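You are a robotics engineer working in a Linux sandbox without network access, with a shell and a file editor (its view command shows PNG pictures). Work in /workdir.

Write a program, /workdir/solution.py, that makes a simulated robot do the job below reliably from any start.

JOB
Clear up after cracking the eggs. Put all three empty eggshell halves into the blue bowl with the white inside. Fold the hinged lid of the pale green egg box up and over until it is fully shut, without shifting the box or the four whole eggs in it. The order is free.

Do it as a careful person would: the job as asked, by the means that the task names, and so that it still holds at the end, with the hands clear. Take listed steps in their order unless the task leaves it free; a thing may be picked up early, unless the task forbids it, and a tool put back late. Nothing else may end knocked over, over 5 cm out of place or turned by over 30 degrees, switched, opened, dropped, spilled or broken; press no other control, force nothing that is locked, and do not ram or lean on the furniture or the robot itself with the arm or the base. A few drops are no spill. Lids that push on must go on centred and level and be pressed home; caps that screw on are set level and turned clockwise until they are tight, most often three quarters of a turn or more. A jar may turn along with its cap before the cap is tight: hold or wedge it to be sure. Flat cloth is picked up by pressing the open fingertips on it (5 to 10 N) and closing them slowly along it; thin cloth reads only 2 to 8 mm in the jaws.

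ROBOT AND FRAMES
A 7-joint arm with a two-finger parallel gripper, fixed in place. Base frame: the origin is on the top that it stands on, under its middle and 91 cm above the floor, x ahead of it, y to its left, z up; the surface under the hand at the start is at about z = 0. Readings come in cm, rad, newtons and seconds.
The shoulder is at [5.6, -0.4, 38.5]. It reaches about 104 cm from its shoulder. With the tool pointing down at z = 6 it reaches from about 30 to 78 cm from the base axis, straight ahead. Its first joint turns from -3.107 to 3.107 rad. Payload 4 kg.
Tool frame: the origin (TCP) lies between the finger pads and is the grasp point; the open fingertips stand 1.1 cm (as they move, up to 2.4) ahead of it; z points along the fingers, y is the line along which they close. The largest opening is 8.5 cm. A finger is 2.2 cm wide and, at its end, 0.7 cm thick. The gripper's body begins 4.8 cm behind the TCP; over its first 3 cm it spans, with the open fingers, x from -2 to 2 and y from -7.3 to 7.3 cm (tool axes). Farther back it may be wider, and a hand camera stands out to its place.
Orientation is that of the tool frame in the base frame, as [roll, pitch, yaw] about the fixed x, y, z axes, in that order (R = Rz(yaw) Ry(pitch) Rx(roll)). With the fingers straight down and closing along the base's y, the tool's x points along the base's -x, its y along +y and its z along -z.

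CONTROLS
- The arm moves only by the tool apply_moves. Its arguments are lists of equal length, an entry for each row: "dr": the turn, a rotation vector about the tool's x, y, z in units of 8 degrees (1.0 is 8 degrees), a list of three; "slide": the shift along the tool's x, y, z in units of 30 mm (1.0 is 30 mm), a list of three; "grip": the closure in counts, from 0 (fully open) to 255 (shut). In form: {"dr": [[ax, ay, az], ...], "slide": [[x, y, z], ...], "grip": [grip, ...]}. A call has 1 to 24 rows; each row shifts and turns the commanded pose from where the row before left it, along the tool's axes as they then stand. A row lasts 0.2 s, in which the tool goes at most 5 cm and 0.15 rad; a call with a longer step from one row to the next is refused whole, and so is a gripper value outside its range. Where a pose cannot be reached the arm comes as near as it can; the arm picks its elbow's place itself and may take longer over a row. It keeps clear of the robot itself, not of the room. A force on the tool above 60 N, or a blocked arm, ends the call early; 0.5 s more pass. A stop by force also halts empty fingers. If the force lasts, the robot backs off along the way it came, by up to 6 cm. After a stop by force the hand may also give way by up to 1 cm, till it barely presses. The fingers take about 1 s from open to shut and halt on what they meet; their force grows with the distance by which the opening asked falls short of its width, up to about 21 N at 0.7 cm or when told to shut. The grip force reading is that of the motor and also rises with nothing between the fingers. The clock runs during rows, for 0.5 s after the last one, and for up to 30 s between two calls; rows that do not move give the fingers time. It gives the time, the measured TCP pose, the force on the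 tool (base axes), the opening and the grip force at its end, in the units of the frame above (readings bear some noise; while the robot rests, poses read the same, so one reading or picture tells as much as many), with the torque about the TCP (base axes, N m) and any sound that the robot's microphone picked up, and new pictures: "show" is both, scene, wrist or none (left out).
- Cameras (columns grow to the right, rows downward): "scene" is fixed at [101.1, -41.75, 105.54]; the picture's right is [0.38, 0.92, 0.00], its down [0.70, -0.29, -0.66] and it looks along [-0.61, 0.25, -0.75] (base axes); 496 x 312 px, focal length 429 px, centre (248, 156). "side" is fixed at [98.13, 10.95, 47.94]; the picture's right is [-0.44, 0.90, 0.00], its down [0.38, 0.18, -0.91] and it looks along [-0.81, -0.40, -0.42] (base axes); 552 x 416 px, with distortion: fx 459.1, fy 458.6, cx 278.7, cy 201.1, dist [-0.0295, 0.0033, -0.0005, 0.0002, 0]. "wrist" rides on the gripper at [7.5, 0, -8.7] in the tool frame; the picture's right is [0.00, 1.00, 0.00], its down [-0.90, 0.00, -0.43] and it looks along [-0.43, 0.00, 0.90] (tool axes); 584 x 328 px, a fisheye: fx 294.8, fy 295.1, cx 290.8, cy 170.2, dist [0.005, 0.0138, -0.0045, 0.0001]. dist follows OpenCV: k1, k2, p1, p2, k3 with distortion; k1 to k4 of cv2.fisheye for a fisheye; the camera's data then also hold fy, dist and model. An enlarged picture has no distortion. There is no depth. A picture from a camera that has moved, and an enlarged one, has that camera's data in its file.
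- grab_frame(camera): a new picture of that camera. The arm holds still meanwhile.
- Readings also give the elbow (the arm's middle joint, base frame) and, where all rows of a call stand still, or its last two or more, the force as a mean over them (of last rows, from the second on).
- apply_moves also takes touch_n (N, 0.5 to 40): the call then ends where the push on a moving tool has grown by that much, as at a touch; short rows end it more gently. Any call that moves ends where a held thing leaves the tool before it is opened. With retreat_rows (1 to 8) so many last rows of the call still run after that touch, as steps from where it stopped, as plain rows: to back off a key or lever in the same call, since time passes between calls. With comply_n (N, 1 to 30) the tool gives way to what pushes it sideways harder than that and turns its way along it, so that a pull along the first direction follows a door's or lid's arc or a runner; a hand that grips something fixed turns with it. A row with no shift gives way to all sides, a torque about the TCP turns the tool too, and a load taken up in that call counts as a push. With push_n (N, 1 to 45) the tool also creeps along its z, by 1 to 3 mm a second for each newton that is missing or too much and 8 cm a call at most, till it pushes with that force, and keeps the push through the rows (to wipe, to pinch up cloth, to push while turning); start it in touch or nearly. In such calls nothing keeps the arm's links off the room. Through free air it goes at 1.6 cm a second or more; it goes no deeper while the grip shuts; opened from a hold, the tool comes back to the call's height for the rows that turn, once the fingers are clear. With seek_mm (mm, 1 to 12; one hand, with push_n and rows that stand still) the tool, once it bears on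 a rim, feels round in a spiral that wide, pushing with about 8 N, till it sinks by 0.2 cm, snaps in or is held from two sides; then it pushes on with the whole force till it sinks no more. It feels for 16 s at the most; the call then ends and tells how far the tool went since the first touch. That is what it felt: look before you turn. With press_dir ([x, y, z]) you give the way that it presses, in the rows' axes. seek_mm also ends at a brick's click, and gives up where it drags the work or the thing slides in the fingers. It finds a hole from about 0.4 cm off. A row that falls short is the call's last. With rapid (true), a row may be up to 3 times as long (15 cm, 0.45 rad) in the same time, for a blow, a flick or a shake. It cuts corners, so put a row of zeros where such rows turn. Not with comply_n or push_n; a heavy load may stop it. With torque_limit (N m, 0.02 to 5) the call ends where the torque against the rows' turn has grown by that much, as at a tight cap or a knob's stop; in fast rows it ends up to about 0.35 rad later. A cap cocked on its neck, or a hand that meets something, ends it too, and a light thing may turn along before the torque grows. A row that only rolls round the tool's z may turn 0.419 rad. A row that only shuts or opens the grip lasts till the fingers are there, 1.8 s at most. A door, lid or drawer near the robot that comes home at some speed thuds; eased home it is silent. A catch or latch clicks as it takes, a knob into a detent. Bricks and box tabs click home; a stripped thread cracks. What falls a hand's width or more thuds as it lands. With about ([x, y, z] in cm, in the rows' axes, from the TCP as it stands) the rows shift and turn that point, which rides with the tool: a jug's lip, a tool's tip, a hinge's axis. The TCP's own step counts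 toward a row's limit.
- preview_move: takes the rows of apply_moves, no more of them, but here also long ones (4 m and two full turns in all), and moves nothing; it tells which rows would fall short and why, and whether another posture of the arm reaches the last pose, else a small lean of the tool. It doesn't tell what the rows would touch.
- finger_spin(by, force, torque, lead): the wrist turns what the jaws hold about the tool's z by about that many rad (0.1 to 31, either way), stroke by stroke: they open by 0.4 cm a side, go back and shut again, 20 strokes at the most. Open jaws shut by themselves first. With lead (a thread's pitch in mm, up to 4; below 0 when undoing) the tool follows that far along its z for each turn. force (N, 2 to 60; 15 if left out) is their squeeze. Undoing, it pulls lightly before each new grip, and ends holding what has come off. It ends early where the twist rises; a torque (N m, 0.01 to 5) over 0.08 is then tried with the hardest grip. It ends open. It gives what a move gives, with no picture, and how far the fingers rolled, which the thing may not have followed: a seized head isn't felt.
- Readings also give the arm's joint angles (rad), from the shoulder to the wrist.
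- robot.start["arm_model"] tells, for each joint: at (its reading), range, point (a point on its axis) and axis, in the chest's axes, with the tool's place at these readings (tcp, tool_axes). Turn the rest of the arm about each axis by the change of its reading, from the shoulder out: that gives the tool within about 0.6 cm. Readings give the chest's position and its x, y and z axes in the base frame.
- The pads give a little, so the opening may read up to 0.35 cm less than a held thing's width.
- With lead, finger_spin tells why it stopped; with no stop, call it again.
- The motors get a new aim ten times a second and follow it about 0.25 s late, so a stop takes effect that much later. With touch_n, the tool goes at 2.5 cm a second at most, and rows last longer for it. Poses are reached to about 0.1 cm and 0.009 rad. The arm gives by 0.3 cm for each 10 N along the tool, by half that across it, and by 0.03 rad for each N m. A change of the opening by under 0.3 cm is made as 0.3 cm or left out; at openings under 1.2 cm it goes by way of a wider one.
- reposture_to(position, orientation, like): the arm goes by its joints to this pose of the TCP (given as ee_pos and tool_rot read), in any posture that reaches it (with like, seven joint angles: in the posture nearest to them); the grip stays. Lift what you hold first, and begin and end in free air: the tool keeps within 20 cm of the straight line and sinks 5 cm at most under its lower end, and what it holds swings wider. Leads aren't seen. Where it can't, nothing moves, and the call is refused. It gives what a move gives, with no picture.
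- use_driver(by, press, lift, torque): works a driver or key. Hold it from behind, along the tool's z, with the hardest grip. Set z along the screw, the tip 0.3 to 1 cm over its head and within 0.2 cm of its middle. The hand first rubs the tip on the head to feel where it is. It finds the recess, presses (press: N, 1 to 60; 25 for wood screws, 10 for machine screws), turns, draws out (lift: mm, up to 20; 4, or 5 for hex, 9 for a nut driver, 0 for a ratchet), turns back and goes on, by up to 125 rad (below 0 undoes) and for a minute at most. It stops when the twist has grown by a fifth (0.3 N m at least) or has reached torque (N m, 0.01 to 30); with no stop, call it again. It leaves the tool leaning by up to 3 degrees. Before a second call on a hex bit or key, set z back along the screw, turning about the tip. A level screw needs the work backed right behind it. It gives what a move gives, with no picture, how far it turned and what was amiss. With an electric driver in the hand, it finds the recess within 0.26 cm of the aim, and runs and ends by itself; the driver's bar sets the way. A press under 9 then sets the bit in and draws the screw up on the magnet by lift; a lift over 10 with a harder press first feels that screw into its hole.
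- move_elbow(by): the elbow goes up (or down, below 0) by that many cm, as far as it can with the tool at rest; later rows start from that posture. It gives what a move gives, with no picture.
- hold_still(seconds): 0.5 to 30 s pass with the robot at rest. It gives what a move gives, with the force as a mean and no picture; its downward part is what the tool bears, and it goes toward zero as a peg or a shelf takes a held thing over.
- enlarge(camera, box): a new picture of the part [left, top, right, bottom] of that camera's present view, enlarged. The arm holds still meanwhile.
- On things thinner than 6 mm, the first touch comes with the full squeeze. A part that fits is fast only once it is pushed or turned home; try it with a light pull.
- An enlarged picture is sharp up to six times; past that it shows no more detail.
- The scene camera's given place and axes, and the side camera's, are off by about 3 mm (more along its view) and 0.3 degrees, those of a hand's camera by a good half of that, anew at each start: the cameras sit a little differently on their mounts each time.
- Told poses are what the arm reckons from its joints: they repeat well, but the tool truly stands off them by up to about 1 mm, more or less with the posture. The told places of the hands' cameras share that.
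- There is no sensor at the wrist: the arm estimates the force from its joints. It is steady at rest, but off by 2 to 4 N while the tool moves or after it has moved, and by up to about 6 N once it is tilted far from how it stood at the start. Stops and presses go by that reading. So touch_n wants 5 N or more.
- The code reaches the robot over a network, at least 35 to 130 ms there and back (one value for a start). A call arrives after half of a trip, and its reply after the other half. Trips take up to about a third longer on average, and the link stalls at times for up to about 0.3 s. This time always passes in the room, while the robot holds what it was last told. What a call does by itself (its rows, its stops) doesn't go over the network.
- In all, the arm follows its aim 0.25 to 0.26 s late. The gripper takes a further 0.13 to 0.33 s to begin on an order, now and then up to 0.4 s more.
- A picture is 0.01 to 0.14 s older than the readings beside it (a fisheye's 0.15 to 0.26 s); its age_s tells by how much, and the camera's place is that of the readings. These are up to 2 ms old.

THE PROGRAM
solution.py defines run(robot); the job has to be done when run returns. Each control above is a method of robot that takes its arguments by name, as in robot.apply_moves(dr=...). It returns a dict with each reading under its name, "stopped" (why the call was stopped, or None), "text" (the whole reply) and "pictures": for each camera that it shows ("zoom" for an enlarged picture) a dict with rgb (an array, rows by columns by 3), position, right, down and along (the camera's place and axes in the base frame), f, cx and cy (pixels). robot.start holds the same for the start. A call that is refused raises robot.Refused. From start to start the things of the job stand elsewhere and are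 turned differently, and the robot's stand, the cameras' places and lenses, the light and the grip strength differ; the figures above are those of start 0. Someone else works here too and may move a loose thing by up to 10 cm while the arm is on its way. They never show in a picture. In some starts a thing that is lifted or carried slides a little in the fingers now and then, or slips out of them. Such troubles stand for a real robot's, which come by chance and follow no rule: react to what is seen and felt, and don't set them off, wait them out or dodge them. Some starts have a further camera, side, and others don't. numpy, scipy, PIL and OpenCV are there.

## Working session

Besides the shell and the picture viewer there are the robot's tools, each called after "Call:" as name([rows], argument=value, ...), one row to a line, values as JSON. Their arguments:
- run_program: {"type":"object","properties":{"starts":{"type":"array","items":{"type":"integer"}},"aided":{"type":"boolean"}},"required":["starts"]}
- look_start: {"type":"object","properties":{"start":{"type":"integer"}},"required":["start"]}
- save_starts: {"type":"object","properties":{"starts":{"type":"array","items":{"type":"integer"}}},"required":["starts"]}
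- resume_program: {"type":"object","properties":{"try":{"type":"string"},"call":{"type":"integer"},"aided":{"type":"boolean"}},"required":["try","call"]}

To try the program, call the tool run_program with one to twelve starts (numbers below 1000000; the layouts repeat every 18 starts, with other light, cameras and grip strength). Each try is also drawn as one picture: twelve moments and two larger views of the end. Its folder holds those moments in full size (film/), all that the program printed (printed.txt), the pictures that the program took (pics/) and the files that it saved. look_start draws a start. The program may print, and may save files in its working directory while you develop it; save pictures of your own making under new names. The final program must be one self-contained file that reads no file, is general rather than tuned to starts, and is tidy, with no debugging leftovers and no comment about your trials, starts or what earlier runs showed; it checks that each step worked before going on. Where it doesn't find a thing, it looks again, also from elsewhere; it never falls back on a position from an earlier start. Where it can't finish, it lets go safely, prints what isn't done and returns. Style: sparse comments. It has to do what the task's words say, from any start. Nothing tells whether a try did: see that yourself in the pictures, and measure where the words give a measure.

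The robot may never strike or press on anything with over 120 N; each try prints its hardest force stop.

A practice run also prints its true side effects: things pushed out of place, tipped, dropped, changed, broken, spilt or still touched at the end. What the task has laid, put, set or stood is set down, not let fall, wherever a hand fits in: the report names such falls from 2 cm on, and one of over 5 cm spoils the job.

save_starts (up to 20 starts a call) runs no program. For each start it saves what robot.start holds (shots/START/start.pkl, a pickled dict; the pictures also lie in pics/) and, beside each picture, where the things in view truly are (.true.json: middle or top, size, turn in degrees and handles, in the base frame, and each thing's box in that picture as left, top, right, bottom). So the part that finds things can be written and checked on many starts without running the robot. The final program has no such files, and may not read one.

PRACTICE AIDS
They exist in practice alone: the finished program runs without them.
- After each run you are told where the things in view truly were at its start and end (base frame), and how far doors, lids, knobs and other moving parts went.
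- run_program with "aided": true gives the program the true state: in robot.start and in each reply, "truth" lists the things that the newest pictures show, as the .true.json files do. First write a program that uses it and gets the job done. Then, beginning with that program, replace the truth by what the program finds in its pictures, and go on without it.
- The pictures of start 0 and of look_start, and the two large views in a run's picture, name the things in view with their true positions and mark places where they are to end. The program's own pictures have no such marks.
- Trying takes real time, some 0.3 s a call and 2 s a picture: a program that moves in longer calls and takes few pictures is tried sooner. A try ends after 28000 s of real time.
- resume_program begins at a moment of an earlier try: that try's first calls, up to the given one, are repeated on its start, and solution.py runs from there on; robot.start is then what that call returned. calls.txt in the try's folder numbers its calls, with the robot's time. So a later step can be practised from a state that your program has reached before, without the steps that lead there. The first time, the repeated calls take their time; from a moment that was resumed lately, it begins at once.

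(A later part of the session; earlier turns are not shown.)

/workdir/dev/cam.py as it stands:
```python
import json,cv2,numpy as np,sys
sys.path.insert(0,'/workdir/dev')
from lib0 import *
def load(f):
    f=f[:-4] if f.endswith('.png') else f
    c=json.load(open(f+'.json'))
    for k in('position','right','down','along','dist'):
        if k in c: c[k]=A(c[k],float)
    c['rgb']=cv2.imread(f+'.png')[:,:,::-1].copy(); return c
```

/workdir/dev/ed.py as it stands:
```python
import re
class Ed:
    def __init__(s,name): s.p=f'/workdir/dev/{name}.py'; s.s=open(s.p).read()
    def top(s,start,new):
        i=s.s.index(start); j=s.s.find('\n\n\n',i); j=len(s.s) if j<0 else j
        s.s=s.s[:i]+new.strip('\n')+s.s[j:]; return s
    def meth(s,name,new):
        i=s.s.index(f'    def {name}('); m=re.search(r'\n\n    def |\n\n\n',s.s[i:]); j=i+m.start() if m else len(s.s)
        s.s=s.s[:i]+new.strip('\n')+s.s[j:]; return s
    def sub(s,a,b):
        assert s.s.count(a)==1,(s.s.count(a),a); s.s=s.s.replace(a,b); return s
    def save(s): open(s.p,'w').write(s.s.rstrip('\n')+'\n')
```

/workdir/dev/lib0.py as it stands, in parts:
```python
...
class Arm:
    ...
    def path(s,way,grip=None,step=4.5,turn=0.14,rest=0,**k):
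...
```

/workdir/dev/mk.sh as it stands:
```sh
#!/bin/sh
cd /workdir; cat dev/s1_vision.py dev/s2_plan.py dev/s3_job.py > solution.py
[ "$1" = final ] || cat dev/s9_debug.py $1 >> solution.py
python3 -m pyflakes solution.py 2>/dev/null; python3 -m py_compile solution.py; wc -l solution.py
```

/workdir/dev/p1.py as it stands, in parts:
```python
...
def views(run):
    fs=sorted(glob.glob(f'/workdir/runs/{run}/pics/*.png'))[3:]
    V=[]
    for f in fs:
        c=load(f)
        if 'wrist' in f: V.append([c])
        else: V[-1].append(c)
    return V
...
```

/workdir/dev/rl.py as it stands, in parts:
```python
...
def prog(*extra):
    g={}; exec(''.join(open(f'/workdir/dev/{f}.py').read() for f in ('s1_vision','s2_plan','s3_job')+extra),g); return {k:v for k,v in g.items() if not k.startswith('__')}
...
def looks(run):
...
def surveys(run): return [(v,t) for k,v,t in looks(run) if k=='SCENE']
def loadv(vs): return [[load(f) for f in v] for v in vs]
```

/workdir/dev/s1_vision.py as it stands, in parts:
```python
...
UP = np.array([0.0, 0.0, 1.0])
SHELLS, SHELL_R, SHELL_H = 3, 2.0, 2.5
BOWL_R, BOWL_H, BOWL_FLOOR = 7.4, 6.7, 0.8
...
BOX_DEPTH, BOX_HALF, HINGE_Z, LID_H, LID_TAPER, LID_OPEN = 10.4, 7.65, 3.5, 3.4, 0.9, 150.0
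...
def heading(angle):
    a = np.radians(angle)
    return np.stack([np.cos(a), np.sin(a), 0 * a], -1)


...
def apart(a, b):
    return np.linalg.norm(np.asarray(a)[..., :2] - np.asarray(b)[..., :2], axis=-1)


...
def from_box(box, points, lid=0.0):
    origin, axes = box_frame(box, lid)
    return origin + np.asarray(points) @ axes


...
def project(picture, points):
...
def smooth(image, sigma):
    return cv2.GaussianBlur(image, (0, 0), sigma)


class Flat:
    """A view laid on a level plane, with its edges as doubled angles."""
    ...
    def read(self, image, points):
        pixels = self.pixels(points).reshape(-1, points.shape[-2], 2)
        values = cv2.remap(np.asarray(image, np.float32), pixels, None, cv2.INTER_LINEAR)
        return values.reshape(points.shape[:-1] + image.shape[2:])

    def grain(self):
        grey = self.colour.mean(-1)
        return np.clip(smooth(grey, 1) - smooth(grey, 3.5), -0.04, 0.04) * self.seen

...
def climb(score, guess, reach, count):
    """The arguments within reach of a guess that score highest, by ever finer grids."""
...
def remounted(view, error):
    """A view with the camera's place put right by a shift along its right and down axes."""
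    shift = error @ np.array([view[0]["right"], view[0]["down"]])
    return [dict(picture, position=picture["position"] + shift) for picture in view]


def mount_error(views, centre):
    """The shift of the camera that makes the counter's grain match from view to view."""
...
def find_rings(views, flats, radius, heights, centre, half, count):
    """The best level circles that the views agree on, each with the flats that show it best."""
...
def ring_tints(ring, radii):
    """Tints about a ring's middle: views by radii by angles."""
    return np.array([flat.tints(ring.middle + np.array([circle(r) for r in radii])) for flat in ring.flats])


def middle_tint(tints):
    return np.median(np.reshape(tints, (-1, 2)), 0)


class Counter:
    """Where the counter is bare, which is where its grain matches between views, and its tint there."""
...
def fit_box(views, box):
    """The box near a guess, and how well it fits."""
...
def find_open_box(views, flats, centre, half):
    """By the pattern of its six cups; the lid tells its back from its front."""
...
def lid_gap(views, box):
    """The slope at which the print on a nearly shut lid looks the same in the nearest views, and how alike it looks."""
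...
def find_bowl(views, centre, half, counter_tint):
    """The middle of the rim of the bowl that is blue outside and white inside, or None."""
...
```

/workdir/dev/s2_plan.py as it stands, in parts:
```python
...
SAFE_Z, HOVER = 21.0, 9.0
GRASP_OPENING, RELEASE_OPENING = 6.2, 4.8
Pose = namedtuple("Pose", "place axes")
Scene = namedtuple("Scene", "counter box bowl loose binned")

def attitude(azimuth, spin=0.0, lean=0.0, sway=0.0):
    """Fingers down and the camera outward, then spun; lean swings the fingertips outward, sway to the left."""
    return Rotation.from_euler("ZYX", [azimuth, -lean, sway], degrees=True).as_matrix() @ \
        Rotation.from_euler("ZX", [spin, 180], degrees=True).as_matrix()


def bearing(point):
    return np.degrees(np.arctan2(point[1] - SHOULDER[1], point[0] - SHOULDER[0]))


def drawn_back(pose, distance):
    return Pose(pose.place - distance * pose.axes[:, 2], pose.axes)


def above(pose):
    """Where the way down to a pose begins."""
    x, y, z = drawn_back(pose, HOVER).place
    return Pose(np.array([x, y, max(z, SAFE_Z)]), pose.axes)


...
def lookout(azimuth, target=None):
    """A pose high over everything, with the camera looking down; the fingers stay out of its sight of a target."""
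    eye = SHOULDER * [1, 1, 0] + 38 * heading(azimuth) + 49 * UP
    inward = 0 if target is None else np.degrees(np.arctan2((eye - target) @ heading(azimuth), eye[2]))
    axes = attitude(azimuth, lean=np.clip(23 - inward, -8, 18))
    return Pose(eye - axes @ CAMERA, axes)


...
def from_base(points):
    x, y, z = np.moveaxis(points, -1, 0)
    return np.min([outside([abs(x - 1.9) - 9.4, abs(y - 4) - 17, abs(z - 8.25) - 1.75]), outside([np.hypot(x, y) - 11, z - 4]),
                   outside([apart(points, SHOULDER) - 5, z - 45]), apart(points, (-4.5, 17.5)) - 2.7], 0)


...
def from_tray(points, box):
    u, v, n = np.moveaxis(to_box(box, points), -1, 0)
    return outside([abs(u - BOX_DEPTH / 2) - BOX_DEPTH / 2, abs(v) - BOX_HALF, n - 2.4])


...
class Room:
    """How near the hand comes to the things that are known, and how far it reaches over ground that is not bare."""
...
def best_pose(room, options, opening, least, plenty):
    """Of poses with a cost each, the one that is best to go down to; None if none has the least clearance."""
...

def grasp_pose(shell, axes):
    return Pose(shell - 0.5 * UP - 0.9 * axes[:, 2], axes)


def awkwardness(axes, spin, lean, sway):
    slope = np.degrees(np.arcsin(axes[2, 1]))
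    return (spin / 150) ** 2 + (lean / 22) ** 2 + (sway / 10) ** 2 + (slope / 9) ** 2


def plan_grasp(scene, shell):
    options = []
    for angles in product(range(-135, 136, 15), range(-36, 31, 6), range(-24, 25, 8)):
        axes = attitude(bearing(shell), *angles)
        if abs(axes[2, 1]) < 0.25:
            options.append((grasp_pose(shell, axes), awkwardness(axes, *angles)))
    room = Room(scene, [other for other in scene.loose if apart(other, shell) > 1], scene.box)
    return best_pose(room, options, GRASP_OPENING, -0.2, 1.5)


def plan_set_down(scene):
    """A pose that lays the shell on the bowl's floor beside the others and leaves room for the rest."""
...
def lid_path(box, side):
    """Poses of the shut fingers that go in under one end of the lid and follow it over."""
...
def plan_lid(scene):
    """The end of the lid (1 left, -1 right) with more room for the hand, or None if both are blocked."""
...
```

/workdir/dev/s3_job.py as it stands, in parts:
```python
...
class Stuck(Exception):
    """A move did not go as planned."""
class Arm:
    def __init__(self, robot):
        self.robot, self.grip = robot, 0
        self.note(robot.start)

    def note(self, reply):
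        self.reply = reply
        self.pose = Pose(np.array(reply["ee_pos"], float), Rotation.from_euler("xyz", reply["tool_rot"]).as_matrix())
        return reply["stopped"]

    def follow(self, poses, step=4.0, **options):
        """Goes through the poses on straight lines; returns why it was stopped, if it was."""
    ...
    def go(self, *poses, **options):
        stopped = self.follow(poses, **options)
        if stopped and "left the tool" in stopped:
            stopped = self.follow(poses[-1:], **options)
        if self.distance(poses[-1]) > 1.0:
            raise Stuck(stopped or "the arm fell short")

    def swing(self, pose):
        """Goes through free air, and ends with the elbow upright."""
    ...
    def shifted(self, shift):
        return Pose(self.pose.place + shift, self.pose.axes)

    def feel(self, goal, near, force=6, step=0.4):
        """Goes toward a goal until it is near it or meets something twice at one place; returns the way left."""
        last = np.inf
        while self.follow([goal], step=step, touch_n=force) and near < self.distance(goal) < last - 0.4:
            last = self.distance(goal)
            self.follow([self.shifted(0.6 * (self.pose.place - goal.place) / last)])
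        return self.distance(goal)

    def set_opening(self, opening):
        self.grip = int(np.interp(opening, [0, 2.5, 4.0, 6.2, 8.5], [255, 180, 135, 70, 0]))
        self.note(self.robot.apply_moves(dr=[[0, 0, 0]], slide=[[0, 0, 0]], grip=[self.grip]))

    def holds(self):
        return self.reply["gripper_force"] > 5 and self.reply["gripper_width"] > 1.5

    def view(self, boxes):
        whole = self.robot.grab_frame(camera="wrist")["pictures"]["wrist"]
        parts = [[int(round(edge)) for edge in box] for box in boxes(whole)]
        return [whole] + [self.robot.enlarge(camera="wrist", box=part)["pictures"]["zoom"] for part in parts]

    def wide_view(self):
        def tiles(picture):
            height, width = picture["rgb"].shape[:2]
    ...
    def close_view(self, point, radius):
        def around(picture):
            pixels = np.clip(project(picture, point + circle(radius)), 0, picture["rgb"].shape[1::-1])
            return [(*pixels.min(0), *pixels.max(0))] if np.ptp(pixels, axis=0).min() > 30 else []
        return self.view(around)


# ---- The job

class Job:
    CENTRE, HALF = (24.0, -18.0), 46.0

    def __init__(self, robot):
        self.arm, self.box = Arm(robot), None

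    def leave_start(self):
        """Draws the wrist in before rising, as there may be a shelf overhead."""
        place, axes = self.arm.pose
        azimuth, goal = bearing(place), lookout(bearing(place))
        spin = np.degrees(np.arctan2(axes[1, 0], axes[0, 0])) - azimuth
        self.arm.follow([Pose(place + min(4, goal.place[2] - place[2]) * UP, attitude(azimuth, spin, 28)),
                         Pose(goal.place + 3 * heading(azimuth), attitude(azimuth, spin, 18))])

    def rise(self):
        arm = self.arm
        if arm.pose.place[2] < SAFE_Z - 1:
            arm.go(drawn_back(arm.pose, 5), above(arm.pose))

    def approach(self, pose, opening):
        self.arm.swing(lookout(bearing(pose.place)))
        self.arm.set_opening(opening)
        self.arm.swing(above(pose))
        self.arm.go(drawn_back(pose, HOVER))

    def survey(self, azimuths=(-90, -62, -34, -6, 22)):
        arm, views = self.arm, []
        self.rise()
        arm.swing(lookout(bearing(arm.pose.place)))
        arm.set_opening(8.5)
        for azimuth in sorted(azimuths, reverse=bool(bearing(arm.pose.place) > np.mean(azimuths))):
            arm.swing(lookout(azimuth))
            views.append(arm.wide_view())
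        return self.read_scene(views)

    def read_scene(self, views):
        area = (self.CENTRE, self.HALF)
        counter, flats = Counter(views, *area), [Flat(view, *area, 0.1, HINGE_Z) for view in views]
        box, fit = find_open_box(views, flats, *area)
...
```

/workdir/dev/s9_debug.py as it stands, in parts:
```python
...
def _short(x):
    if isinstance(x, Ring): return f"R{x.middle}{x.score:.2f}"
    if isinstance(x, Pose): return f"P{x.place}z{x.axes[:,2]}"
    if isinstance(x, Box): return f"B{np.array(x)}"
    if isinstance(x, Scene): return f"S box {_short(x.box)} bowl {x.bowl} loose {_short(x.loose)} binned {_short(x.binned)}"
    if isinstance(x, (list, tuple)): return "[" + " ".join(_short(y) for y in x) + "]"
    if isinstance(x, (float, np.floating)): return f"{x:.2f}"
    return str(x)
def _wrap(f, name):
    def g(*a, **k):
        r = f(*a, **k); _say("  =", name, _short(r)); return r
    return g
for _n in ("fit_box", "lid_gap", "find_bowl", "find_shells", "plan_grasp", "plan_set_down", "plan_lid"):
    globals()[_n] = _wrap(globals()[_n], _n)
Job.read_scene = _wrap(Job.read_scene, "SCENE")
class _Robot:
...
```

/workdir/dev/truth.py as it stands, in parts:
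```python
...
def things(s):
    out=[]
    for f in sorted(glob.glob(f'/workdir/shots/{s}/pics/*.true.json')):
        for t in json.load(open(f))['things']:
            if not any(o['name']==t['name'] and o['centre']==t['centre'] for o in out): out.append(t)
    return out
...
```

```bash
cd /workdir && cat dev/t6.py && cat dev/t9c.py && cat dev/e7.py && ls runs
```

```text
from rl import *
import cv2,truth,pickle
from multiprocessing import Pool
globals().update(prog())
def level(flats,images,points,reach):
    def alike(z):
        g=np.array([f.read(im,points+np.float32(z*UP)).ravel() for f,im in zip(flats,images)])
        g-=g.mean(1,keepdims=True); g/=np.linalg.norm(g,axis=1,keepdims=True)+1e-6
        return ((g@g.T).sum()-len(g))/len(g)/(len(g)-1)
    z=climb(lambda tr:[alike(t[0]) for t in tr],np.zeros(1),(reach,),21)[0]
    return z,alike(z)
def annulus(c,radii): return np.array([c+r*heading(np.arange(0,360,1.5)) for r in radii],np.float32)
def job(run):
    s=int(run.split('start')[1])
    T={t['size'][2]:np.array(t['centre']) for t in truth.things(s) if t['name']=='egg shell'}
    res={}
    for k,vs,_ in looks(run):
        if k!='inspect': continue
        V=loadv(vs); z=V[2][-1]
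        h=min(T,key=lambda h:np.linalg.norm(project(z,T[h])-292)); c=T[h].copy(); c[2]=2.6
        out=[]
        for idx in ((0,1,2,3,4),(0,2,4)):
            W=[V[i] for i in idx]
            near=[Flat(v,c,3.5,0.04,c[2]) for v in W]
            m=climb(lambda tr: sum(f.follows(tr[:,None]+circle(2.0)) for f in near),c,(.5,.5,1),9)
            G=[Flat(v,c,7,0.07,0.0) for v in W]
            z0,q=level(G,[(smooth(f.colour.mean(-1),1.2)-smooth(f.colour.mean(-1),4)).clip(-.04,.04) for f in G],annulus(c*[1,1,0],np.arange(3,6,.1)),1.2)
            grey=[f.colour.mean(-1) for f in near]
            ridge=[np.minimum(cv2.morphologyEx(smooth(g,.6),cv2.MORPH_BLACKHAT,cv2.getStructuringElement(2,(7,7))),.12) for g in grey]
            r=[m[2]-z0]
            for sg in (1.5,3):
                z1,q1=level(near,[smooth(x,sg) for x in ridge],annulus(m,np.arange(1.6,2.4,.04)),.6)
                r.append(m[2]+z1-z0)
            # ridge circle fit
            sm=[smooth(x,2.5) for x in ridge]
            m2=climb(lambda tr: sum(f.read(x,tr[:,None]+circle(1.98)).mean(-1) for f,x in zip(near,sm)),m,(.2,.2,.5),9)
            r.append(m2[2]-z0)
            out+=r+[q]
        res[h]=np.array(out)
    return run,res
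runs=[os.path.basename(d) for d in sorted(glob.glob('/workdir/runs/021_*'))]
R=Pool(2).map(job,runs)
for run,res in R: print(run[4:],res[2.7],res[2.9])
A=np.array([r[2.7] for _,r in R]);B=np.array([r[2.9] for _,r in R])
print('diff',(B-A).mean(0),'sd',(B-A).std(0),'min',(B-A).min(0)); print(A.std(0),B.std(0))
import pickle,numpy as np
np.set_printoptions(precision=1,suppress=True,linewidth=200)
R=pickle.load(open('/tmp/t9.pkl','rb')); n=0
for r in R:
    bx=[t['centre'] for t in r['T'] if t['name']=='egg box'][0]
    tr=[x for x in r['rings'] if x['true']]
    for x in r['rings']:
        if x['true'] or np.hypot(*(x['p']-bx)[:2])<7: continue
        if not(-.08<x['mid'][0]<.3 and -.15<x['mid'][1]<.5): continue
        d=min(np.hypot(*(x['p']-y['p'])[:2]) for y in tr) if tr else 99
        n+=1
        if x['s']>.46 or x['brown'].max()>.06 or (2<x['p'][2]<6.2 and x['s']>.38): print(r['run'][4:],r['k'],x['p'],f"s{x['s']:.2f} t{x['mid'][0]:.2f},{x['mid'][1]:.2f} b{x['brown'].max():.2f}/{x['brown'].min():.2f} bare{x['bare']:.1f} d{d:.1f}")
print(n,len(R))
for r in R:
    for x in r['rings']:
        if x['true'] and x['true']['tilt']>20: print('T',r['run'][4:],x['true']['tilt'],x['p'],f"s{x['s']:.2f} t{x['mid'][0]:.2f},{x['mid'][1]:.2f} b{x['brown'].max():.2f}/{x['brown'].min():.2f} bare{x['bare']:.1f}")


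def run(robot):
    T = {t["size"][2]: np.array(t["centre"]) for t in robot.start["truth"] if t["name"] == "egg shell"}
    job = Job(_Robot(robot))
    arm = job.arm
    job.leave_start()
    scene = job.survey()
    for shell in sorted(scene.loose, key=lambda s: s[2])[:2]:
        for off in (-40, -20, 0, 20, 40):
            arm.swing(lookout(bearing(shell) + off, shell))
            arm.close_view(shell, 7)
        _say("  = inspect", shell)
    shell = scene.loose[int(abs(robot.start["ee_pos"][0]) * 100) % len(scene.loose)]
    job.pick(scene, shell, plan_grasp(scene, shell))
    goal = above(plan_set_down(scene))
    mid = Pose(0.55 * arm.pose.place + 0.45 * goal.place, arm.pose.axes)
    if apart(mid.place, scene.bowl) > 10:
        arm.go(mid)
    arm.set_opening(5.5)
    job.survey()
003_start4
004_start2
005_start0
005_start1
005_start15
005_start35
005_start7
005_start9
006_start3
007_start3
008_start0
009_start0
009_start35
010_start0
010_start11
010_start2
010_start3
010_start5
010_start8
011_start0
011_start15
011_start16
011_start3
011_start7
011_start9
012_start3
013_start3
014_start3
015_start3
016_start3
017_start16
017_start3
018_start3
019_start21
019_start3
019_start9
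020_start21
020_start3
020_start9
021_start19
021_start22
021_start24
021_start28
021_start30
021_start31
021_start32
021_start34
```

```bash
cd /workdir && cat dev/t9.py dev/t9b.py; grep -h -o "heard[^']*" runs/011_*/log.txt | sort | uniq -c; for d in runs/011_*; do echo $d; grep -n -B1 -A3 "heard" $d/log.txt | cut -c1-150 | head -6; done; nproc; free -g
```

```text
from rl import *
import cv2,truth,pickle,time
from multiprocessing import Pool
globals().update(prog())
def job(a):
    run,k=a; vs,T=surveys(run)[k]; V=loadv(vs); t0=time.time()
    e=mount_error(V,(24,-18)); dt=time.time()-t0
    V=[remounted(v,e) for v in V]; area=((24.,-18.),46.)
    counter,flats=Counter(V,*area),[Flat(v,*area,.1,HINGE_Z) for v in V]
    out=[]
    for r in find_rings(V,flats,SHELL_R,np.arange(0.4,6),*area,30):
        if r.score<.33: continue
        t=ring_tints(r,(.5,1,1.4)); mid=middle_tint(t)-counter.tint
        allt=ring_tints(r,np.arange(.2,2.7,.1))-counter.tint
        brown=((allt[...,0]>.07)&(allt[...,1]>.17)&(allt[...,1]<.7)).mean((1,2))
        near=[x for x in T if x['name']=='egg shell' and apart(x['centre'],r.middle)<1.5]
        c=(apart(counter.points,r.middle)<1.5); 
        out.append(dict(p=r.middle,s=r.score,mid=mid,brown=brown,true=near[0] if near else None,bare=counter.bare[c].mean() if c.any() else 0))
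    bowl=find_bowl(V,*area,counter.tint)
    return dict(run=run,k=k,e=e,dt=dt,rings=out,T=T,bowl=bowl,box=find_open_box(V,flats,*area),bare=counter.bare.mean())
jobs=[(r,k) for r in ['021_start%d'%s for s in (19,22,24,28,30,31,32,34)] for k in (0,1)]+[(f'011_start{s}',k) for s in (0,3,7,9,15,16) for k in (0,2,4)]+[('011_start7',k) for k in (1,3,5,6)]
if __name__=='__main__':
    R=Pool(2).map(job,jobs)
    for r in R: r['box']=(tuple(r['box'][0]),r['box'][1])
    pickle.dump(R,open('/tmp/t9.pkl','wb'))
import pickle,numpy as np
np.set_printoptions(precision=2,suppress=True,linewidth=200)
R=pickle.load(open('/tmp/t9.pkl','rb'))
for r in R:
    tb=[t['centre'] for t in r['T'] if t['name']=='egg bowl'][0]; bx=[t['centre'] for t in r['T'] if t['name']=='egg box'][0]
    s=f"{r['run'][4:]}.{r['k']} e{r['e']} bowl {np.linalg.norm(r['bowl'][:2]-tb[:2]) if r['bowl'] is not None else -1:.2f} box {r['box'][1]:.2f} |"
    for t in r['T']:
        if t['name']!='egg shell': continue
        m=[x for x in r['rings'] if x['true'] and x['true']['centre']==t['centre']]
        inb='b' if np.hypot(*np.subtract(t['centre'],tb)[:2])<7 else ''
        s+=f" {inb}{t['tilt']}:"+(f"{m[0]['s']:.2f} d{np.hypot(*(m[0]['p']-t['centre'])[:2]):.1f} z{m[0]['p'][2]-t['foot_top_z'][1]:+.1f} b{m[0]['brown'].max():.2f}" if m else 'MISS')
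    print(s)
      6 heard: click
runs/011_start0
201-    ~ egg box lid [ 44.3 -24.    9.2] 79.2
202:176 apply 21 12 t 242.6 [53.13, -21.84, 11.23] F [-3.5, 0.5, 1.6] w 0.27 0.0 q [ 0.1   0.99  0.15  1.77 -2.03 -0.78  0.57] |  ['heard: click']
203-    ~ egg box lid [ 51.  -24.    5.9] -0.0
204-177 apply 15 6 t 245.6 [53.13, -21.82, 9.49] F [-1.6, 0.1, 2.8] w 0.0 9.1 q [ 0.11  1.03  0.15  1.76 -2.01 -0.76  0.53] | stopped in row 12: the f
205-178 apply 7  t 247.7 [53.23, -21.84, 31.54] F [-0.2, -1.8, 2.3] w 0.2 0.1 q [ 0.02  0.59  0.03  1.69 -2.22 -1.09  1.02] |  
runs/011_start15
193-    ~ egg box lid [ 39.4 -29.1   9.2] 78.1
194:172 apply 21 12 t 233.2 [48.35, -26.99, 11.24] F [0.7, 1.1, -0.7] w 0.24 0.1 q [ 0.05  0.95  0.24  1.94 -1.81 -0.62  0.41] |  ['heard: click']
195-    ~ egg box lid [ 46.  -29.    5.9] -0.0
196-173 apply 15 6 t 236.1 [48.33, -26.98, 9.51] F [-0.4, 1.3, 0.6] w 0.0 16.0 q [ 0.06  1.    0.25  1.94 -1.77 -0.6   0.35] | stopped in row 11: the 
197-174 apply 7  t 237.0 [48.34, -26.96, 14.0] F [-0.2, 0.3, 0.2] w 0.19 0.2 q [ 0.04  0.89  0.23  1.96 -1.85 -0.65  0.49] | stopped in row 2: the hel
runs/011_start16
40-    ~ egg box lid [ 44.4 -24.    9.2] 78.4
41:37 apply 21 12 t 56.4 [53.23, -21.73, 11.29] F [-0.8, 2.9, 1.7] w 0.27 0.1 q [ 0.1   0.99  0.14  1.76 -2.03 -0.79  0.58] |  ['heard: click']
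42-    ~ egg box lid [ 51.  -24.    5.9] -0.0
43-38 apply 15 6 t 59.5 [53.29, -21.74, 9.45] F [-0.7, 2.2, 2.7] w 0.0 17.2 q [ 0.11  1.03  0.15  1.75 -2.02 -0.77  0.55] | stopped in row 13: the for
44-39 apply 7  t 61.6 [53.17, -21.81, 31.44] F [-0.5, 0.8, 0.7] w 0.15 0.2 q [ 0.02  0.59  0.02  1.7  -2.21 -1.09  1.01] |  
runs/011_start3
40-    ~ egg box lid [ 44.2 -24.    9.2] 80.0
41:37 apply 21 12 t 64.0 [53.14, -21.63, 11.26] F [-0.8, 1.4, 2.1] w 0.11 0.1 q [ 0.11  0.98  0.15  1.78 -2.02 -0.76  0.57] |  ['heard: click']
42-    ~ egg box lid [ 51.  -24.    5.9] -0.0
43-38 apply 15 6 t 67.1 [53.21, -21.56, 9.43] F [1.3, 1.0, 2.6] w 0.11 0.1 q [ 0.11  1.02  0.15  1.77 -2.   -0.75  0.53] | stopped in row 12: the forc
44-39 apply 7  t 69.2 [53.2, -21.61, 31.44] F [1.6, 0.7, 2.3] w 0.11 0.0 q [ 0.03  0.58  0.03  1.71 -2.22 -1.08  1.02] |  
runs/011_start7
40-    ~ egg box lid [ 14.3 -48.3   9.2] 79.7
41:37 apply 21 12 t 57.1 [22.06, -52.96, 11.19] F [-2.1, 2.5, 0.3] w 0.24 0.0 q [-0.78  1.    0.14  1.71 -2.   -0.75  0.66] |  ['heard: click']
42-    ~ egg box lid [ 19.1 -53.1   5.9] -0.0
43-38 apply 15 6 t 60.1 [22.03, -52.99, 9.52] F [-3.2, 1.0, -0.7] w 0.03 0.6 q [-0.77  1.04  0.15  1.7  -1.98 -0.74  0.62] | stopped in row 12: the fo
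44-39 apply 7  t 62.0 [22.0, -52.92, 31.51] F [-3.9, 2.6, 1.0] w 0.19 0.1 q [-0.85  0.61  0.03  1.64 -2.2  -1.05  1.11] |  
runs/011_start9
143-    ~ egg box lid [ 39.3 -29.    9.2] 79.1
144:127 apply 21 12 t 165.6 [48.22, -26.87, 11.12] F [0.4, 3.9, -0.6] w 0.11 0.1 q [ 0.05  0.95  0.24  1.94 -1.83 -0.62  0.43] |  ['heard: click']
145-    ~ egg box lid [ 46.  -29.    5.9] -0.0
146-128 apply 15 6 t 168.4 [48.28, -26.89, 9.49] F [-0.2, 2.7, 3.8] w 0.11 0.2 q [ 0.06  1.    0.25  1.93 -1.81 -0.61  0.38] | stopped in row 11: the 
147-129 apply 7  t 170.5 [48.25, -26.81, 31.48] F [1.3, 2.7, 0.7] w 0.11 0.1 q [-0.05  0.5   0.09  1.86 -2.16 -0.95  1.03] |  
2
               total        used        free      shared  buff/cache   available
Mem:               3           0           3           0           0           3
Swap:              0           0           0
```

```bash
cd /workdir/dev && cat > /tmp/edit1.py <<'EOF'
import sys; sys.path.insert(0,'/workdir/dev')
from ed import Ed
e=Ed('s1_vision')
e.top('def find_shells(', '''
def find_shells(views, flats, heights, centre, half, count, counter_tint):
    """Rings that may be shells, the surest first. Inside, a shell has about the counter's tint; outside it is brown."""
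    rings, shells = [], []
    for ring in find_rings(views, flats, SHELL_R, heights, centre, half, count):
        redness, yellowness = middle_tint(ring_tints(ring, (0.5, 1.0, 1.4))) - counter_tint
        if ring.score > 0.33 and ring.middle[2] < 6.2 and -0.08 < redness < 0.3 and -0.15 < yellowness < 0.5:
            redness, yellowness = np.moveaxis(ring_tints(ring, np.arange(0.2, 2.7, 0.1)) - counter_tint, -1, 0)
            brown = ((redness > 0.07) & (0.17 < yellowness) & (yellowness < 0.7)).mean((1, 2)).max()
            rings.append(ring._replace(score=ring.score + 0.5 * min(brown, 0.4)))
    for ring in sorted(rings, key=lambda ring: -ring.score):
        if all(apart(ring.middle, other.middle) > 3.3 for other in shells):
            shells.append(ring)
    return shells


def level(flats, images, middle, radii, reach):
    """The height near a point's at which a band around it looks the same in all views."""
    band = np.float32([middle + radius * heading(np.arange(0, 360, 1.5)) for radius in radii])

    def match(lift):
        seen = np.array([flat.read(image, band + np.float32(lift * UP)).ravel() for flat, image in zip(flats, images)])
        seen -= seen.mean(1, keepdims=True)
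        return np.linalg.norm((seen / (np.linalg.norm(seen, axis=1, keepdims=True) + 1e-6)).sum(0))

    return middle[2] + climb(lambda trials: [match(lift) for lift, in trials], np.zeros(1), (reach,), 21)[0]


def rim_height(views, rim):
    """How high a shell's broken edge stands over the counter."""
    near, ground = ([Flat(view, rim, *plane) for view in views] for plane in ((3.5, 0.04, rim[2]), (7, 0.07, 0.0)))
    disc = cv2.getStructuringElement(cv2.MORPH_ELLIPSE, (7, 7))
    lines = [cv2.morphologyEx(smooth(flat.colour.mean(-1), 0.6), cv2.MORPH_BLACKHAT, disc) for flat in near]
    top = level(near, [smooth(np.minimum(line, 0.12), 3) for line in lines], rim, np.arange(1.6, 2.4, 0.04), 0.6)
    return top - level(ground, [flat.grain() for flat in ground], rim * [1, 1, 0], np.arange(3, 6, 0.1), 1.2)
''').save()
EOF
python3 /tmp/edit1.py && cat > t12.py <<'EOF'
from rl import *
import cv2,truth,pickle
from multiprocessing import Pool
globals().update(prog())
def job(run):
    s=int(run.split('start')[1])
    T={t['size'][2]:np.array(t['centre']) for t in truth.things(s) if t['name']=='egg shell'}
    res={}
    SV=loadv(surveys(run)[0][0]); e=mount_error(SV,(24,-18)); SV=[remounted(v,e) for v in SV]; ct=Counter(SV,(24,-18),46).tint
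    for k,vs,_ in looks(run):
        if k!='inspect': continue
        V=[remounted(v,e) for v in loadv(vs)]; z=V[2][-1]
        h=min(T,key=lambda h:np.linalg.norm(project(z,T[h])-292)); c=T[h].copy(); c[2]=2.6
        R=find_shells(V,[Flat(v,c,7,.1,c[2]) for v in V],np.arange(1.4,6),c,4,3,ct)
        r=R[0]
        res[h]=np.array([r.score,apart(r.middle,c),r.middle[2],rim_height(V,r.middle),R[1].score if len(R)>1 else 0])
    return run,res
runs=[os.path.basename(d) for d in sorted(glob.glob('/workdir/runs/021_*'))]
R=Pool(2).map(job,runs)
for run,res in R: print(run[4:],res[2.7],res[2.9])
A=np.array([r[2.7] for _,r in R]);B=np.array([r[2.9] for _,r in R])
print('diff',(B-A).mean(0),'sd',(B-A).std(0),'min',(B-A).min(0)); print(A.std(0),B.std(0))
EOF
time python3 t12.py
```

```text
start19 [0.81 0.26 2.61 2.59 0.  ] [0.83 0.2  2.9  2.85 0.  ]
start22 [0.83 0.16 2.4  2.57 0.  ] [0.83 0.09 2.61 2.81 0.  ]
start24 [0.79 0.24 2.25 2.69 0.  ] [0.8  0.18 2.4  2.84 0.  ]
start28 [0.79 0.26 2.07 2.63 0.  ] [0.78 0.59 2.44 2.88 0.  ]
start30 [0.82 0.28 3.   2.55 0.  ] [0.85 0.32 3.08 2.7  0.  ]
start31 [0.8  0.05 2.54 2.59 0.  ] [0.81 0.2  2.76 2.78 0.  ]
start32 [0.8  0.15 2.8  2.59 0.  ] [0.81 0.17 2.96 2.85 0.  ]
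start34 [0.8  0.07 2.65 2.56 0.  ] [0.83 0.17 2.84 2.92 0.  ]
diff [0.01 0.06 0.21 0.23 0.  ] sd [0.01 0.13 0.08 0.06 0.  ] min [-0.01 -0.08  0.08  0.16  0.  ]
[0.01 0.08 0.28 0.04 0.  ] [0.02 0.15 0.23 0.06 0.  ]
real	0m13.046s
user	0m23.089s
sys	0m1.867s
```

```bash
cd /workdir/dev && cp s3_job.py s3_old.py && cat > /tmp/edit2.py <<'EOF'
import sys; sys.path.insert(0,'/workdir/dev')
from ed import Ed
e=Ed('s3_job')
e.sub("self.robot, self.grip = robot, 0\n","self.robot, self.grip, self.mount = robot, 0, np.zeros(2)\n")
e.meth('view','''
    def view(self, boxes):
        self.note(self.robot.hold_still(seconds=0.5))
        whole = self.robot.grab_frame(camera="wrist")["pictures"]["wrist"]
        parts = [[int(round(edge)) for edge in box] for box in boxes(whole)]
        return remounted([whole] + [self.robot.enlarge(camera="wrist", box=part)["pictures"]["zoom"] for part in parts], self.mount)
''')
i=e.s.index('# ---- The job')
e.s=e.s[:i]+'''# ---- The job

class Job:
    CENTRE, HALF = (24.0, -18.0), 46.0
    SWEEPS = np.arange(-112, 22, 19), np.arange(-141, 50, 19), np.arange(-135, 45, 16)
    SHUT = 5.0

    def __init__(self, robot):
        self.arm, self.troubles = Arm(robot), (Stuck, robot.Refused)
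        self.box, self.lid_tries = None, 0
        self.inspected = []  # pairs of a place and the shell there, if any
        self.failed = []     # grasps that came to nothing
        self.laid = []       # where shells were laid, from the bowl's middle
        self.source = None   # where the shell in the fingers came from

    def leave_start(self):
        """Draws the wrist in before rising, as there may be a shelf overhead."""
        place, axes = self.arm.pose
        azimuth, goal = bearing(place), lookout(bearing(place))
        spin = np.degrees(np.arctan2(axes[1, 0], axes[0, 0])) - azimuth
        self.arm.follow([Pose(place + min(4, goal.place[2] - place[2]) * UP, attitude(azimuth, spin, 28)),
                         Pose(goal.place + 3 * heading(azimuth), attitude(azimuth, spin, 18))])

    def rise(self):
        arm = self.arm
        if arm.pose.place[2] < SAFE_Z - 1:
            arm.go(drawn_back(arm.pose, 5), above(arm.pose))

    def withdraw(self):
        self.rise()
        self.arm.swing(lookout(bearing(self.arm.pose.place)))

    def approach(self, pose, opening):
        self.arm.swing(lookout(bearing(pose.place)))
        self.arm.set_opening(opening)
        self.arm.swing(above(pose))
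        self.arm.go(drawn_back(pose, HOVER))

    def tour(self, azimuths, look, target=None):
        views = []
        for azimuth in sorted(azimuths, reverse=bool(bearing(self.arm.pose.place) > np.mean(azimuths))):
            self.arm.swing(lookout(azimuth, target))
            views.append(look())
        return views

    def survey(self, azimuths):
        arm, area = self.arm, (self.CENTRE, self.HALF)
        self.withdraw()
        if not arm.holds():
            arm.set_opening(8.5)
        views = self.tour(azimuths, arm.wide_view)
        error = mount_error(views, self.CENTRE)
        arm.mount, views = arm.mount + error, [remounted(view, error) for view in views]
        counter, flats = Counter(views, *area), [Flat(view, *area, 0.1, HINGE_Z) for view in views]
        self.track_box(views, flats)
        bowl = find_bowl(views, *area, counter.tint)
        rings = find_shells(views, flats, np.arange(1.4, 6), *area, 30, counter.tint)
        places = [ring.middle for ring in rings if from_base(ring.middle) > 0]
        places = [place for place in places if self.box is None or from_tray(place, self.box) > 0]
        binned = [place for place in places if bowl is not None and apart(place, bowl) < BOWL_R - 1][:SHELLS]
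        places = [place for place in places if bowl is None or apart(place, bowl) > BOWL_R - 1]
        count = SHELLS - max(arm.holds(), min(len(binned), len(self.laid)))
        return Scene(counter, self.box, bowl, self.loose_shells(places, count, counter.tint), binned)

    def track_box(self, views, flats):
        box, fit = find_open_box(views, flats, self.CENTRE, self.HALF)
        if fit > 0.55:
            self.box = box
        elif self.box is not None:
            box, fit = fit_box(views, self.box._replace(lid=0))
            gap, match = lid_gap(views, box)
            if match > 0.5:
                self.box = box._replace(lid=max(0, gap))

    def loose_shells(self, places, count, counter_tint):
        """Those of the places that prove to hold a shell. Shells that stand on the counter come last, the lowest first."""
        shells = []
        for place in places[:count + 3]:
            shell = self.inspect(place, counter_tint) if len(shells) < count else None
            if shell and all(apart(shell.middle, other.middle) > 3 for other in shells):
                shells.append(shell)
        return [shell.middle for shell in sorted(shells, key=lambda shell: shell.height)]

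    def inspect(self, place, counter_tint):
        """The shell at a place as close views from five sides show it, or None."""
        for known, shell in self.inspected:
            if apart(known, place) < 0.8:
                return shell
        azimuths = np.clip(bearing(place), -110, 10) + np.arange(-40, 41, 20)
        views = self.tour(azimuths, lambda: self.arm.close_view(place, 7), place)
        flats = [Flat(view, place, 7, 0.1, place[2]) for view in views]
        rings, shell = find_shells(views, flats, np.arange(1.4, 6), place, 3.5, 3, counter_tint), None
        if rings and rings[0].score > 0.55:
            rim = rings[0].middle
            shell = Shell(rim, rim_height(views, rim) if rim[2] < 3.8 else 0)
        self.inspected.append((place, shell))
        return shell

    def shut_lid(self, box, side):
        arm = self.arm
        self.approach(lid_path(box, side)[0], 0.2)
        if box.lid == LID_OPEN:
            box, fit = fit_box([arm.close_view(from_box(box, (0, 0, 0)), 13)], box)
            if fit < 0.45:
                raise Stuck("the egg box is not where it was")
        path = lid_path(box, side)
        self.lid_tries += 1
        if arm.feel(path[0], 0.5) > 0.8:
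            raise Stuck("no room under the lid")
        self.box = box._replace(lid=90)
        arm.go(*path[1:], step=0.7, touch_n=12)
        left = arm.feel(arm.shifted(-3.0 * UP), 1.6, force=3 + 3 * self.lid_tries, step=0.2)
        if 0.5 < left < 1.6:
            self.box = box._replace(lid=0)
        arm.go(arm.shifted(5 * UP), arm.shifted(22 * UP))

    def pick(self, shell, pose, counter_tint):
        arm = self.arm
        self.inspected = [(place, known) for place, known in self.inspected if apart(place, shell) > 5]
        self.failed.append(pose)
        self.approach(pose, GRASP_OPENING)
        views, level = [arm.close_view(shell, 5)], max(shell[2], 1.2)
        rings = find_shells(views, [Flat(views[0], shell, 5, 0.1, level)], [level], shell, 1.2, 1, counter_tint)
        if not rings or rings[0].score < 0.4:
            raise Stuck("the shell is not where it was")
        pose = grasp_pose(rings[0].middle, pose.axes)
        arm.go(drawn_back(pose, 6.5))
        if arm.feel(pose, 0.3) > 1.2:
            raise Stuck("the fingers met something beside the shell")
        if arm.reply["stopped"]:
            arm.follow([drawn_back(arm.pose, 0.4)])
        for opening in (3.4, 2.2):
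            arm.set_opening(opening)
            if arm.holds():
                break
        self.source = arm.pose
        self.rise()
        self.check_hold()
        self.failed.pop()

    def check_hold(self):
        if not self.arm.holds():
            raise Stuck("the shell is not in the fingers")

    def set_down(self, scene):
        arm, others = self.arm, list(scene.binned)
        unseen = [scene.bowl + offset for offset in self.laid if all(apart(scene.bowl + offset, other) > 2.5 for other in others)]
        others += unseen[:max(0, len(self.laid) - len(others))]
        for last_try in (False, False, True):
            pose = plan_set_down(scene._replace(binned=others))
            if pose is None:
                raise Stuck("no way into the bowl")
            arm.swing(above(pose))
            self.check_hold()
            bowl = find_bowl([arm.close_view(scene.bowl, 10)], scene.bowl, 3, scene.counter.tint)
            if bowl is None or apart(bowl, scene.bowl) > 1.5:
                raise Stuck("the bowl is not where it was")
            pose = Pose(pose.place + bowl - scene.bowl, pose.axes)
            arm.go(drawn_back(pose, HOVER), drawn_back(pose, 7))
            self.check_hold()
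            left, spot = arm.feel(drawn_back(pose, -1), 1.5), drawn_back(pose, -1).place
            if left < 3 or last_try and left < 4.5:
                self.let_go()
                self.laid.append(spot - bowl)
                return
            others.append(spot)
            self.rise()
        raise Stuck("no room in the bowl")

    def let_go(self):
        self.arm.follow([drawn_back(self.arm.pose, 0.3)])
        self.arm.set_opening(RELEASE_OPENING)

    def put_back(self):
        self.withdraw()
        self.arm.swing(above(self.source))
        self.arm.go(drawn_back(self.source, HOVER), drawn_back(self.source, 6))
        self.arm.feel(drawn_back(self.source, -1), 1.0)
        self.let_go()

    def advance(self, scene):
        """Does the next thing that can be done, and tells whether there was any."""
        if not self.arm.holds():
            side = scene.box and scene.box.lid > self.SHUT and self.lid_tries < 4 and plan_lid(scene)
            if side:
                self.shut_lid(scene.box, side)
                return True
            for shell in scene.loose if scene.bowl is not None else []:
                pose = plan_grasp(scene, shell, [pose for pose in self.failed if apart(pose.place, shell) < 2.5])
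                if pose:
                    self.pick(shell, pose, scene.counter.tint)
                    break
        if scene.bowl is None or not self.arm.holds():
            return False
        self.set_down(scene)
        return True

    def left_to_do(self, scene):
        left = []
        if scene.box is None or scene.box.lid > self.SHUT:
            left.append("the egg box was not found" if scene.box is None else "the egg box is not shut")
        missing = max(len(scene.loose) + self.arm.holds(), SHELLS - max(len(scene.binned), len(self.laid)))
        if missing or scene.bowl is None:
            left.append("the bowl was not found" if scene.bowl is None else f"{missing} of the shells not in the bowl")
        return left

    def work(self):
        """Looks and acts in turn; returns what is left to do."""
        left, searches = ["nothing could be looked at"], 0
        for _ in range(16):
            try:
                scene = self.survey(self.SWEEPS[searches])
                left = self.left_to_do(scene)
                if left and self.advance(scene):
                    continue
                searches, self.inspected = searches + 1, []
                if not left or searches == len(self.SWEEPS):
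                    break
            except self.troubles as trouble:
                print("Looking again:", trouble)
        return left

    def finish(self):
        try:
            if self.arm.holds():
                self.put_back()
            self.withdraw()
        except self.troubles as trouble:
            print("The hand is not clear:", trouble)


def run(robot):
    job = Job(robot)
    job.leave_start()
    left = job.work()
    job.finish()
    print("Not done: " + "; ".join(left) if left else "The shells are in the bowl and the egg box is shut.")
'''
e.save()
e=Ed('s2_plan')
e.sub('Scene = namedtuple(','Shell = namedtuple("Shell", "middle height")\nScene = namedtuple(')
e.top('def grasp_pose(','''
def grasp_pose(shell, axes):
    return Pose(np.array([*shell[:2], max(shell[2], 2.2) - 0.5]) - 0.9 * axes[:, 2], axes)
''')
e.top('def plan_grasp(','''
def plan_grasp(scene, shell, failed):
    """A grasp with room for the hand that closes along another line than the failed ones; None after five of those."""
    options = []
    for angles in product(range(-135, 136, 15), range(-36, 31, 6), range(-24, 25, 8)):
        axes = attitude(bearing(shell), *angles)
        likeness = sum((pose.axes[:, 1] @ axes[:, 1]) ** 4 for pose in failed)
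        if abs(axes[2, 1]) < 0.25 and len(failed) < 5:
            options.append((grasp_pose(shell, axes), awkwardness(axes, *angles) + 1.5 * likeness))
    room = Room(scene, [other for other in scene.loose if apart(other, shell) > 1], scene.box)
    return best_pose(room, options, GRASP_OPENING, -0.2, 1.5)
''')
e.save()
e=Ed('s9_debug')
e.sub('Job.read_scene = _wrap(Job.read_scene, "SCENE")','Job.survey = _wrap(Job.survey, "SCENE")\nJob.inspect = _wrap(Job.inspect, "inspect")')
e.sub('for _n in ("fit_box",','for _n in ("mount_error", "fit_box",')
e.sub('    if isinstance(x, Pose)','    if isinstance(x, Shell): return f"Sh{x.middle}{x.height:.2f}"\n    if isinstance(x, Pose)')
e.sub('''            else:
                extra''','''            elif name != "hold_still":
                extra''')
e.save()
EOF
python3 /tmp/edit2.py && ./mk.sh
```

```text
917 solution.py
```

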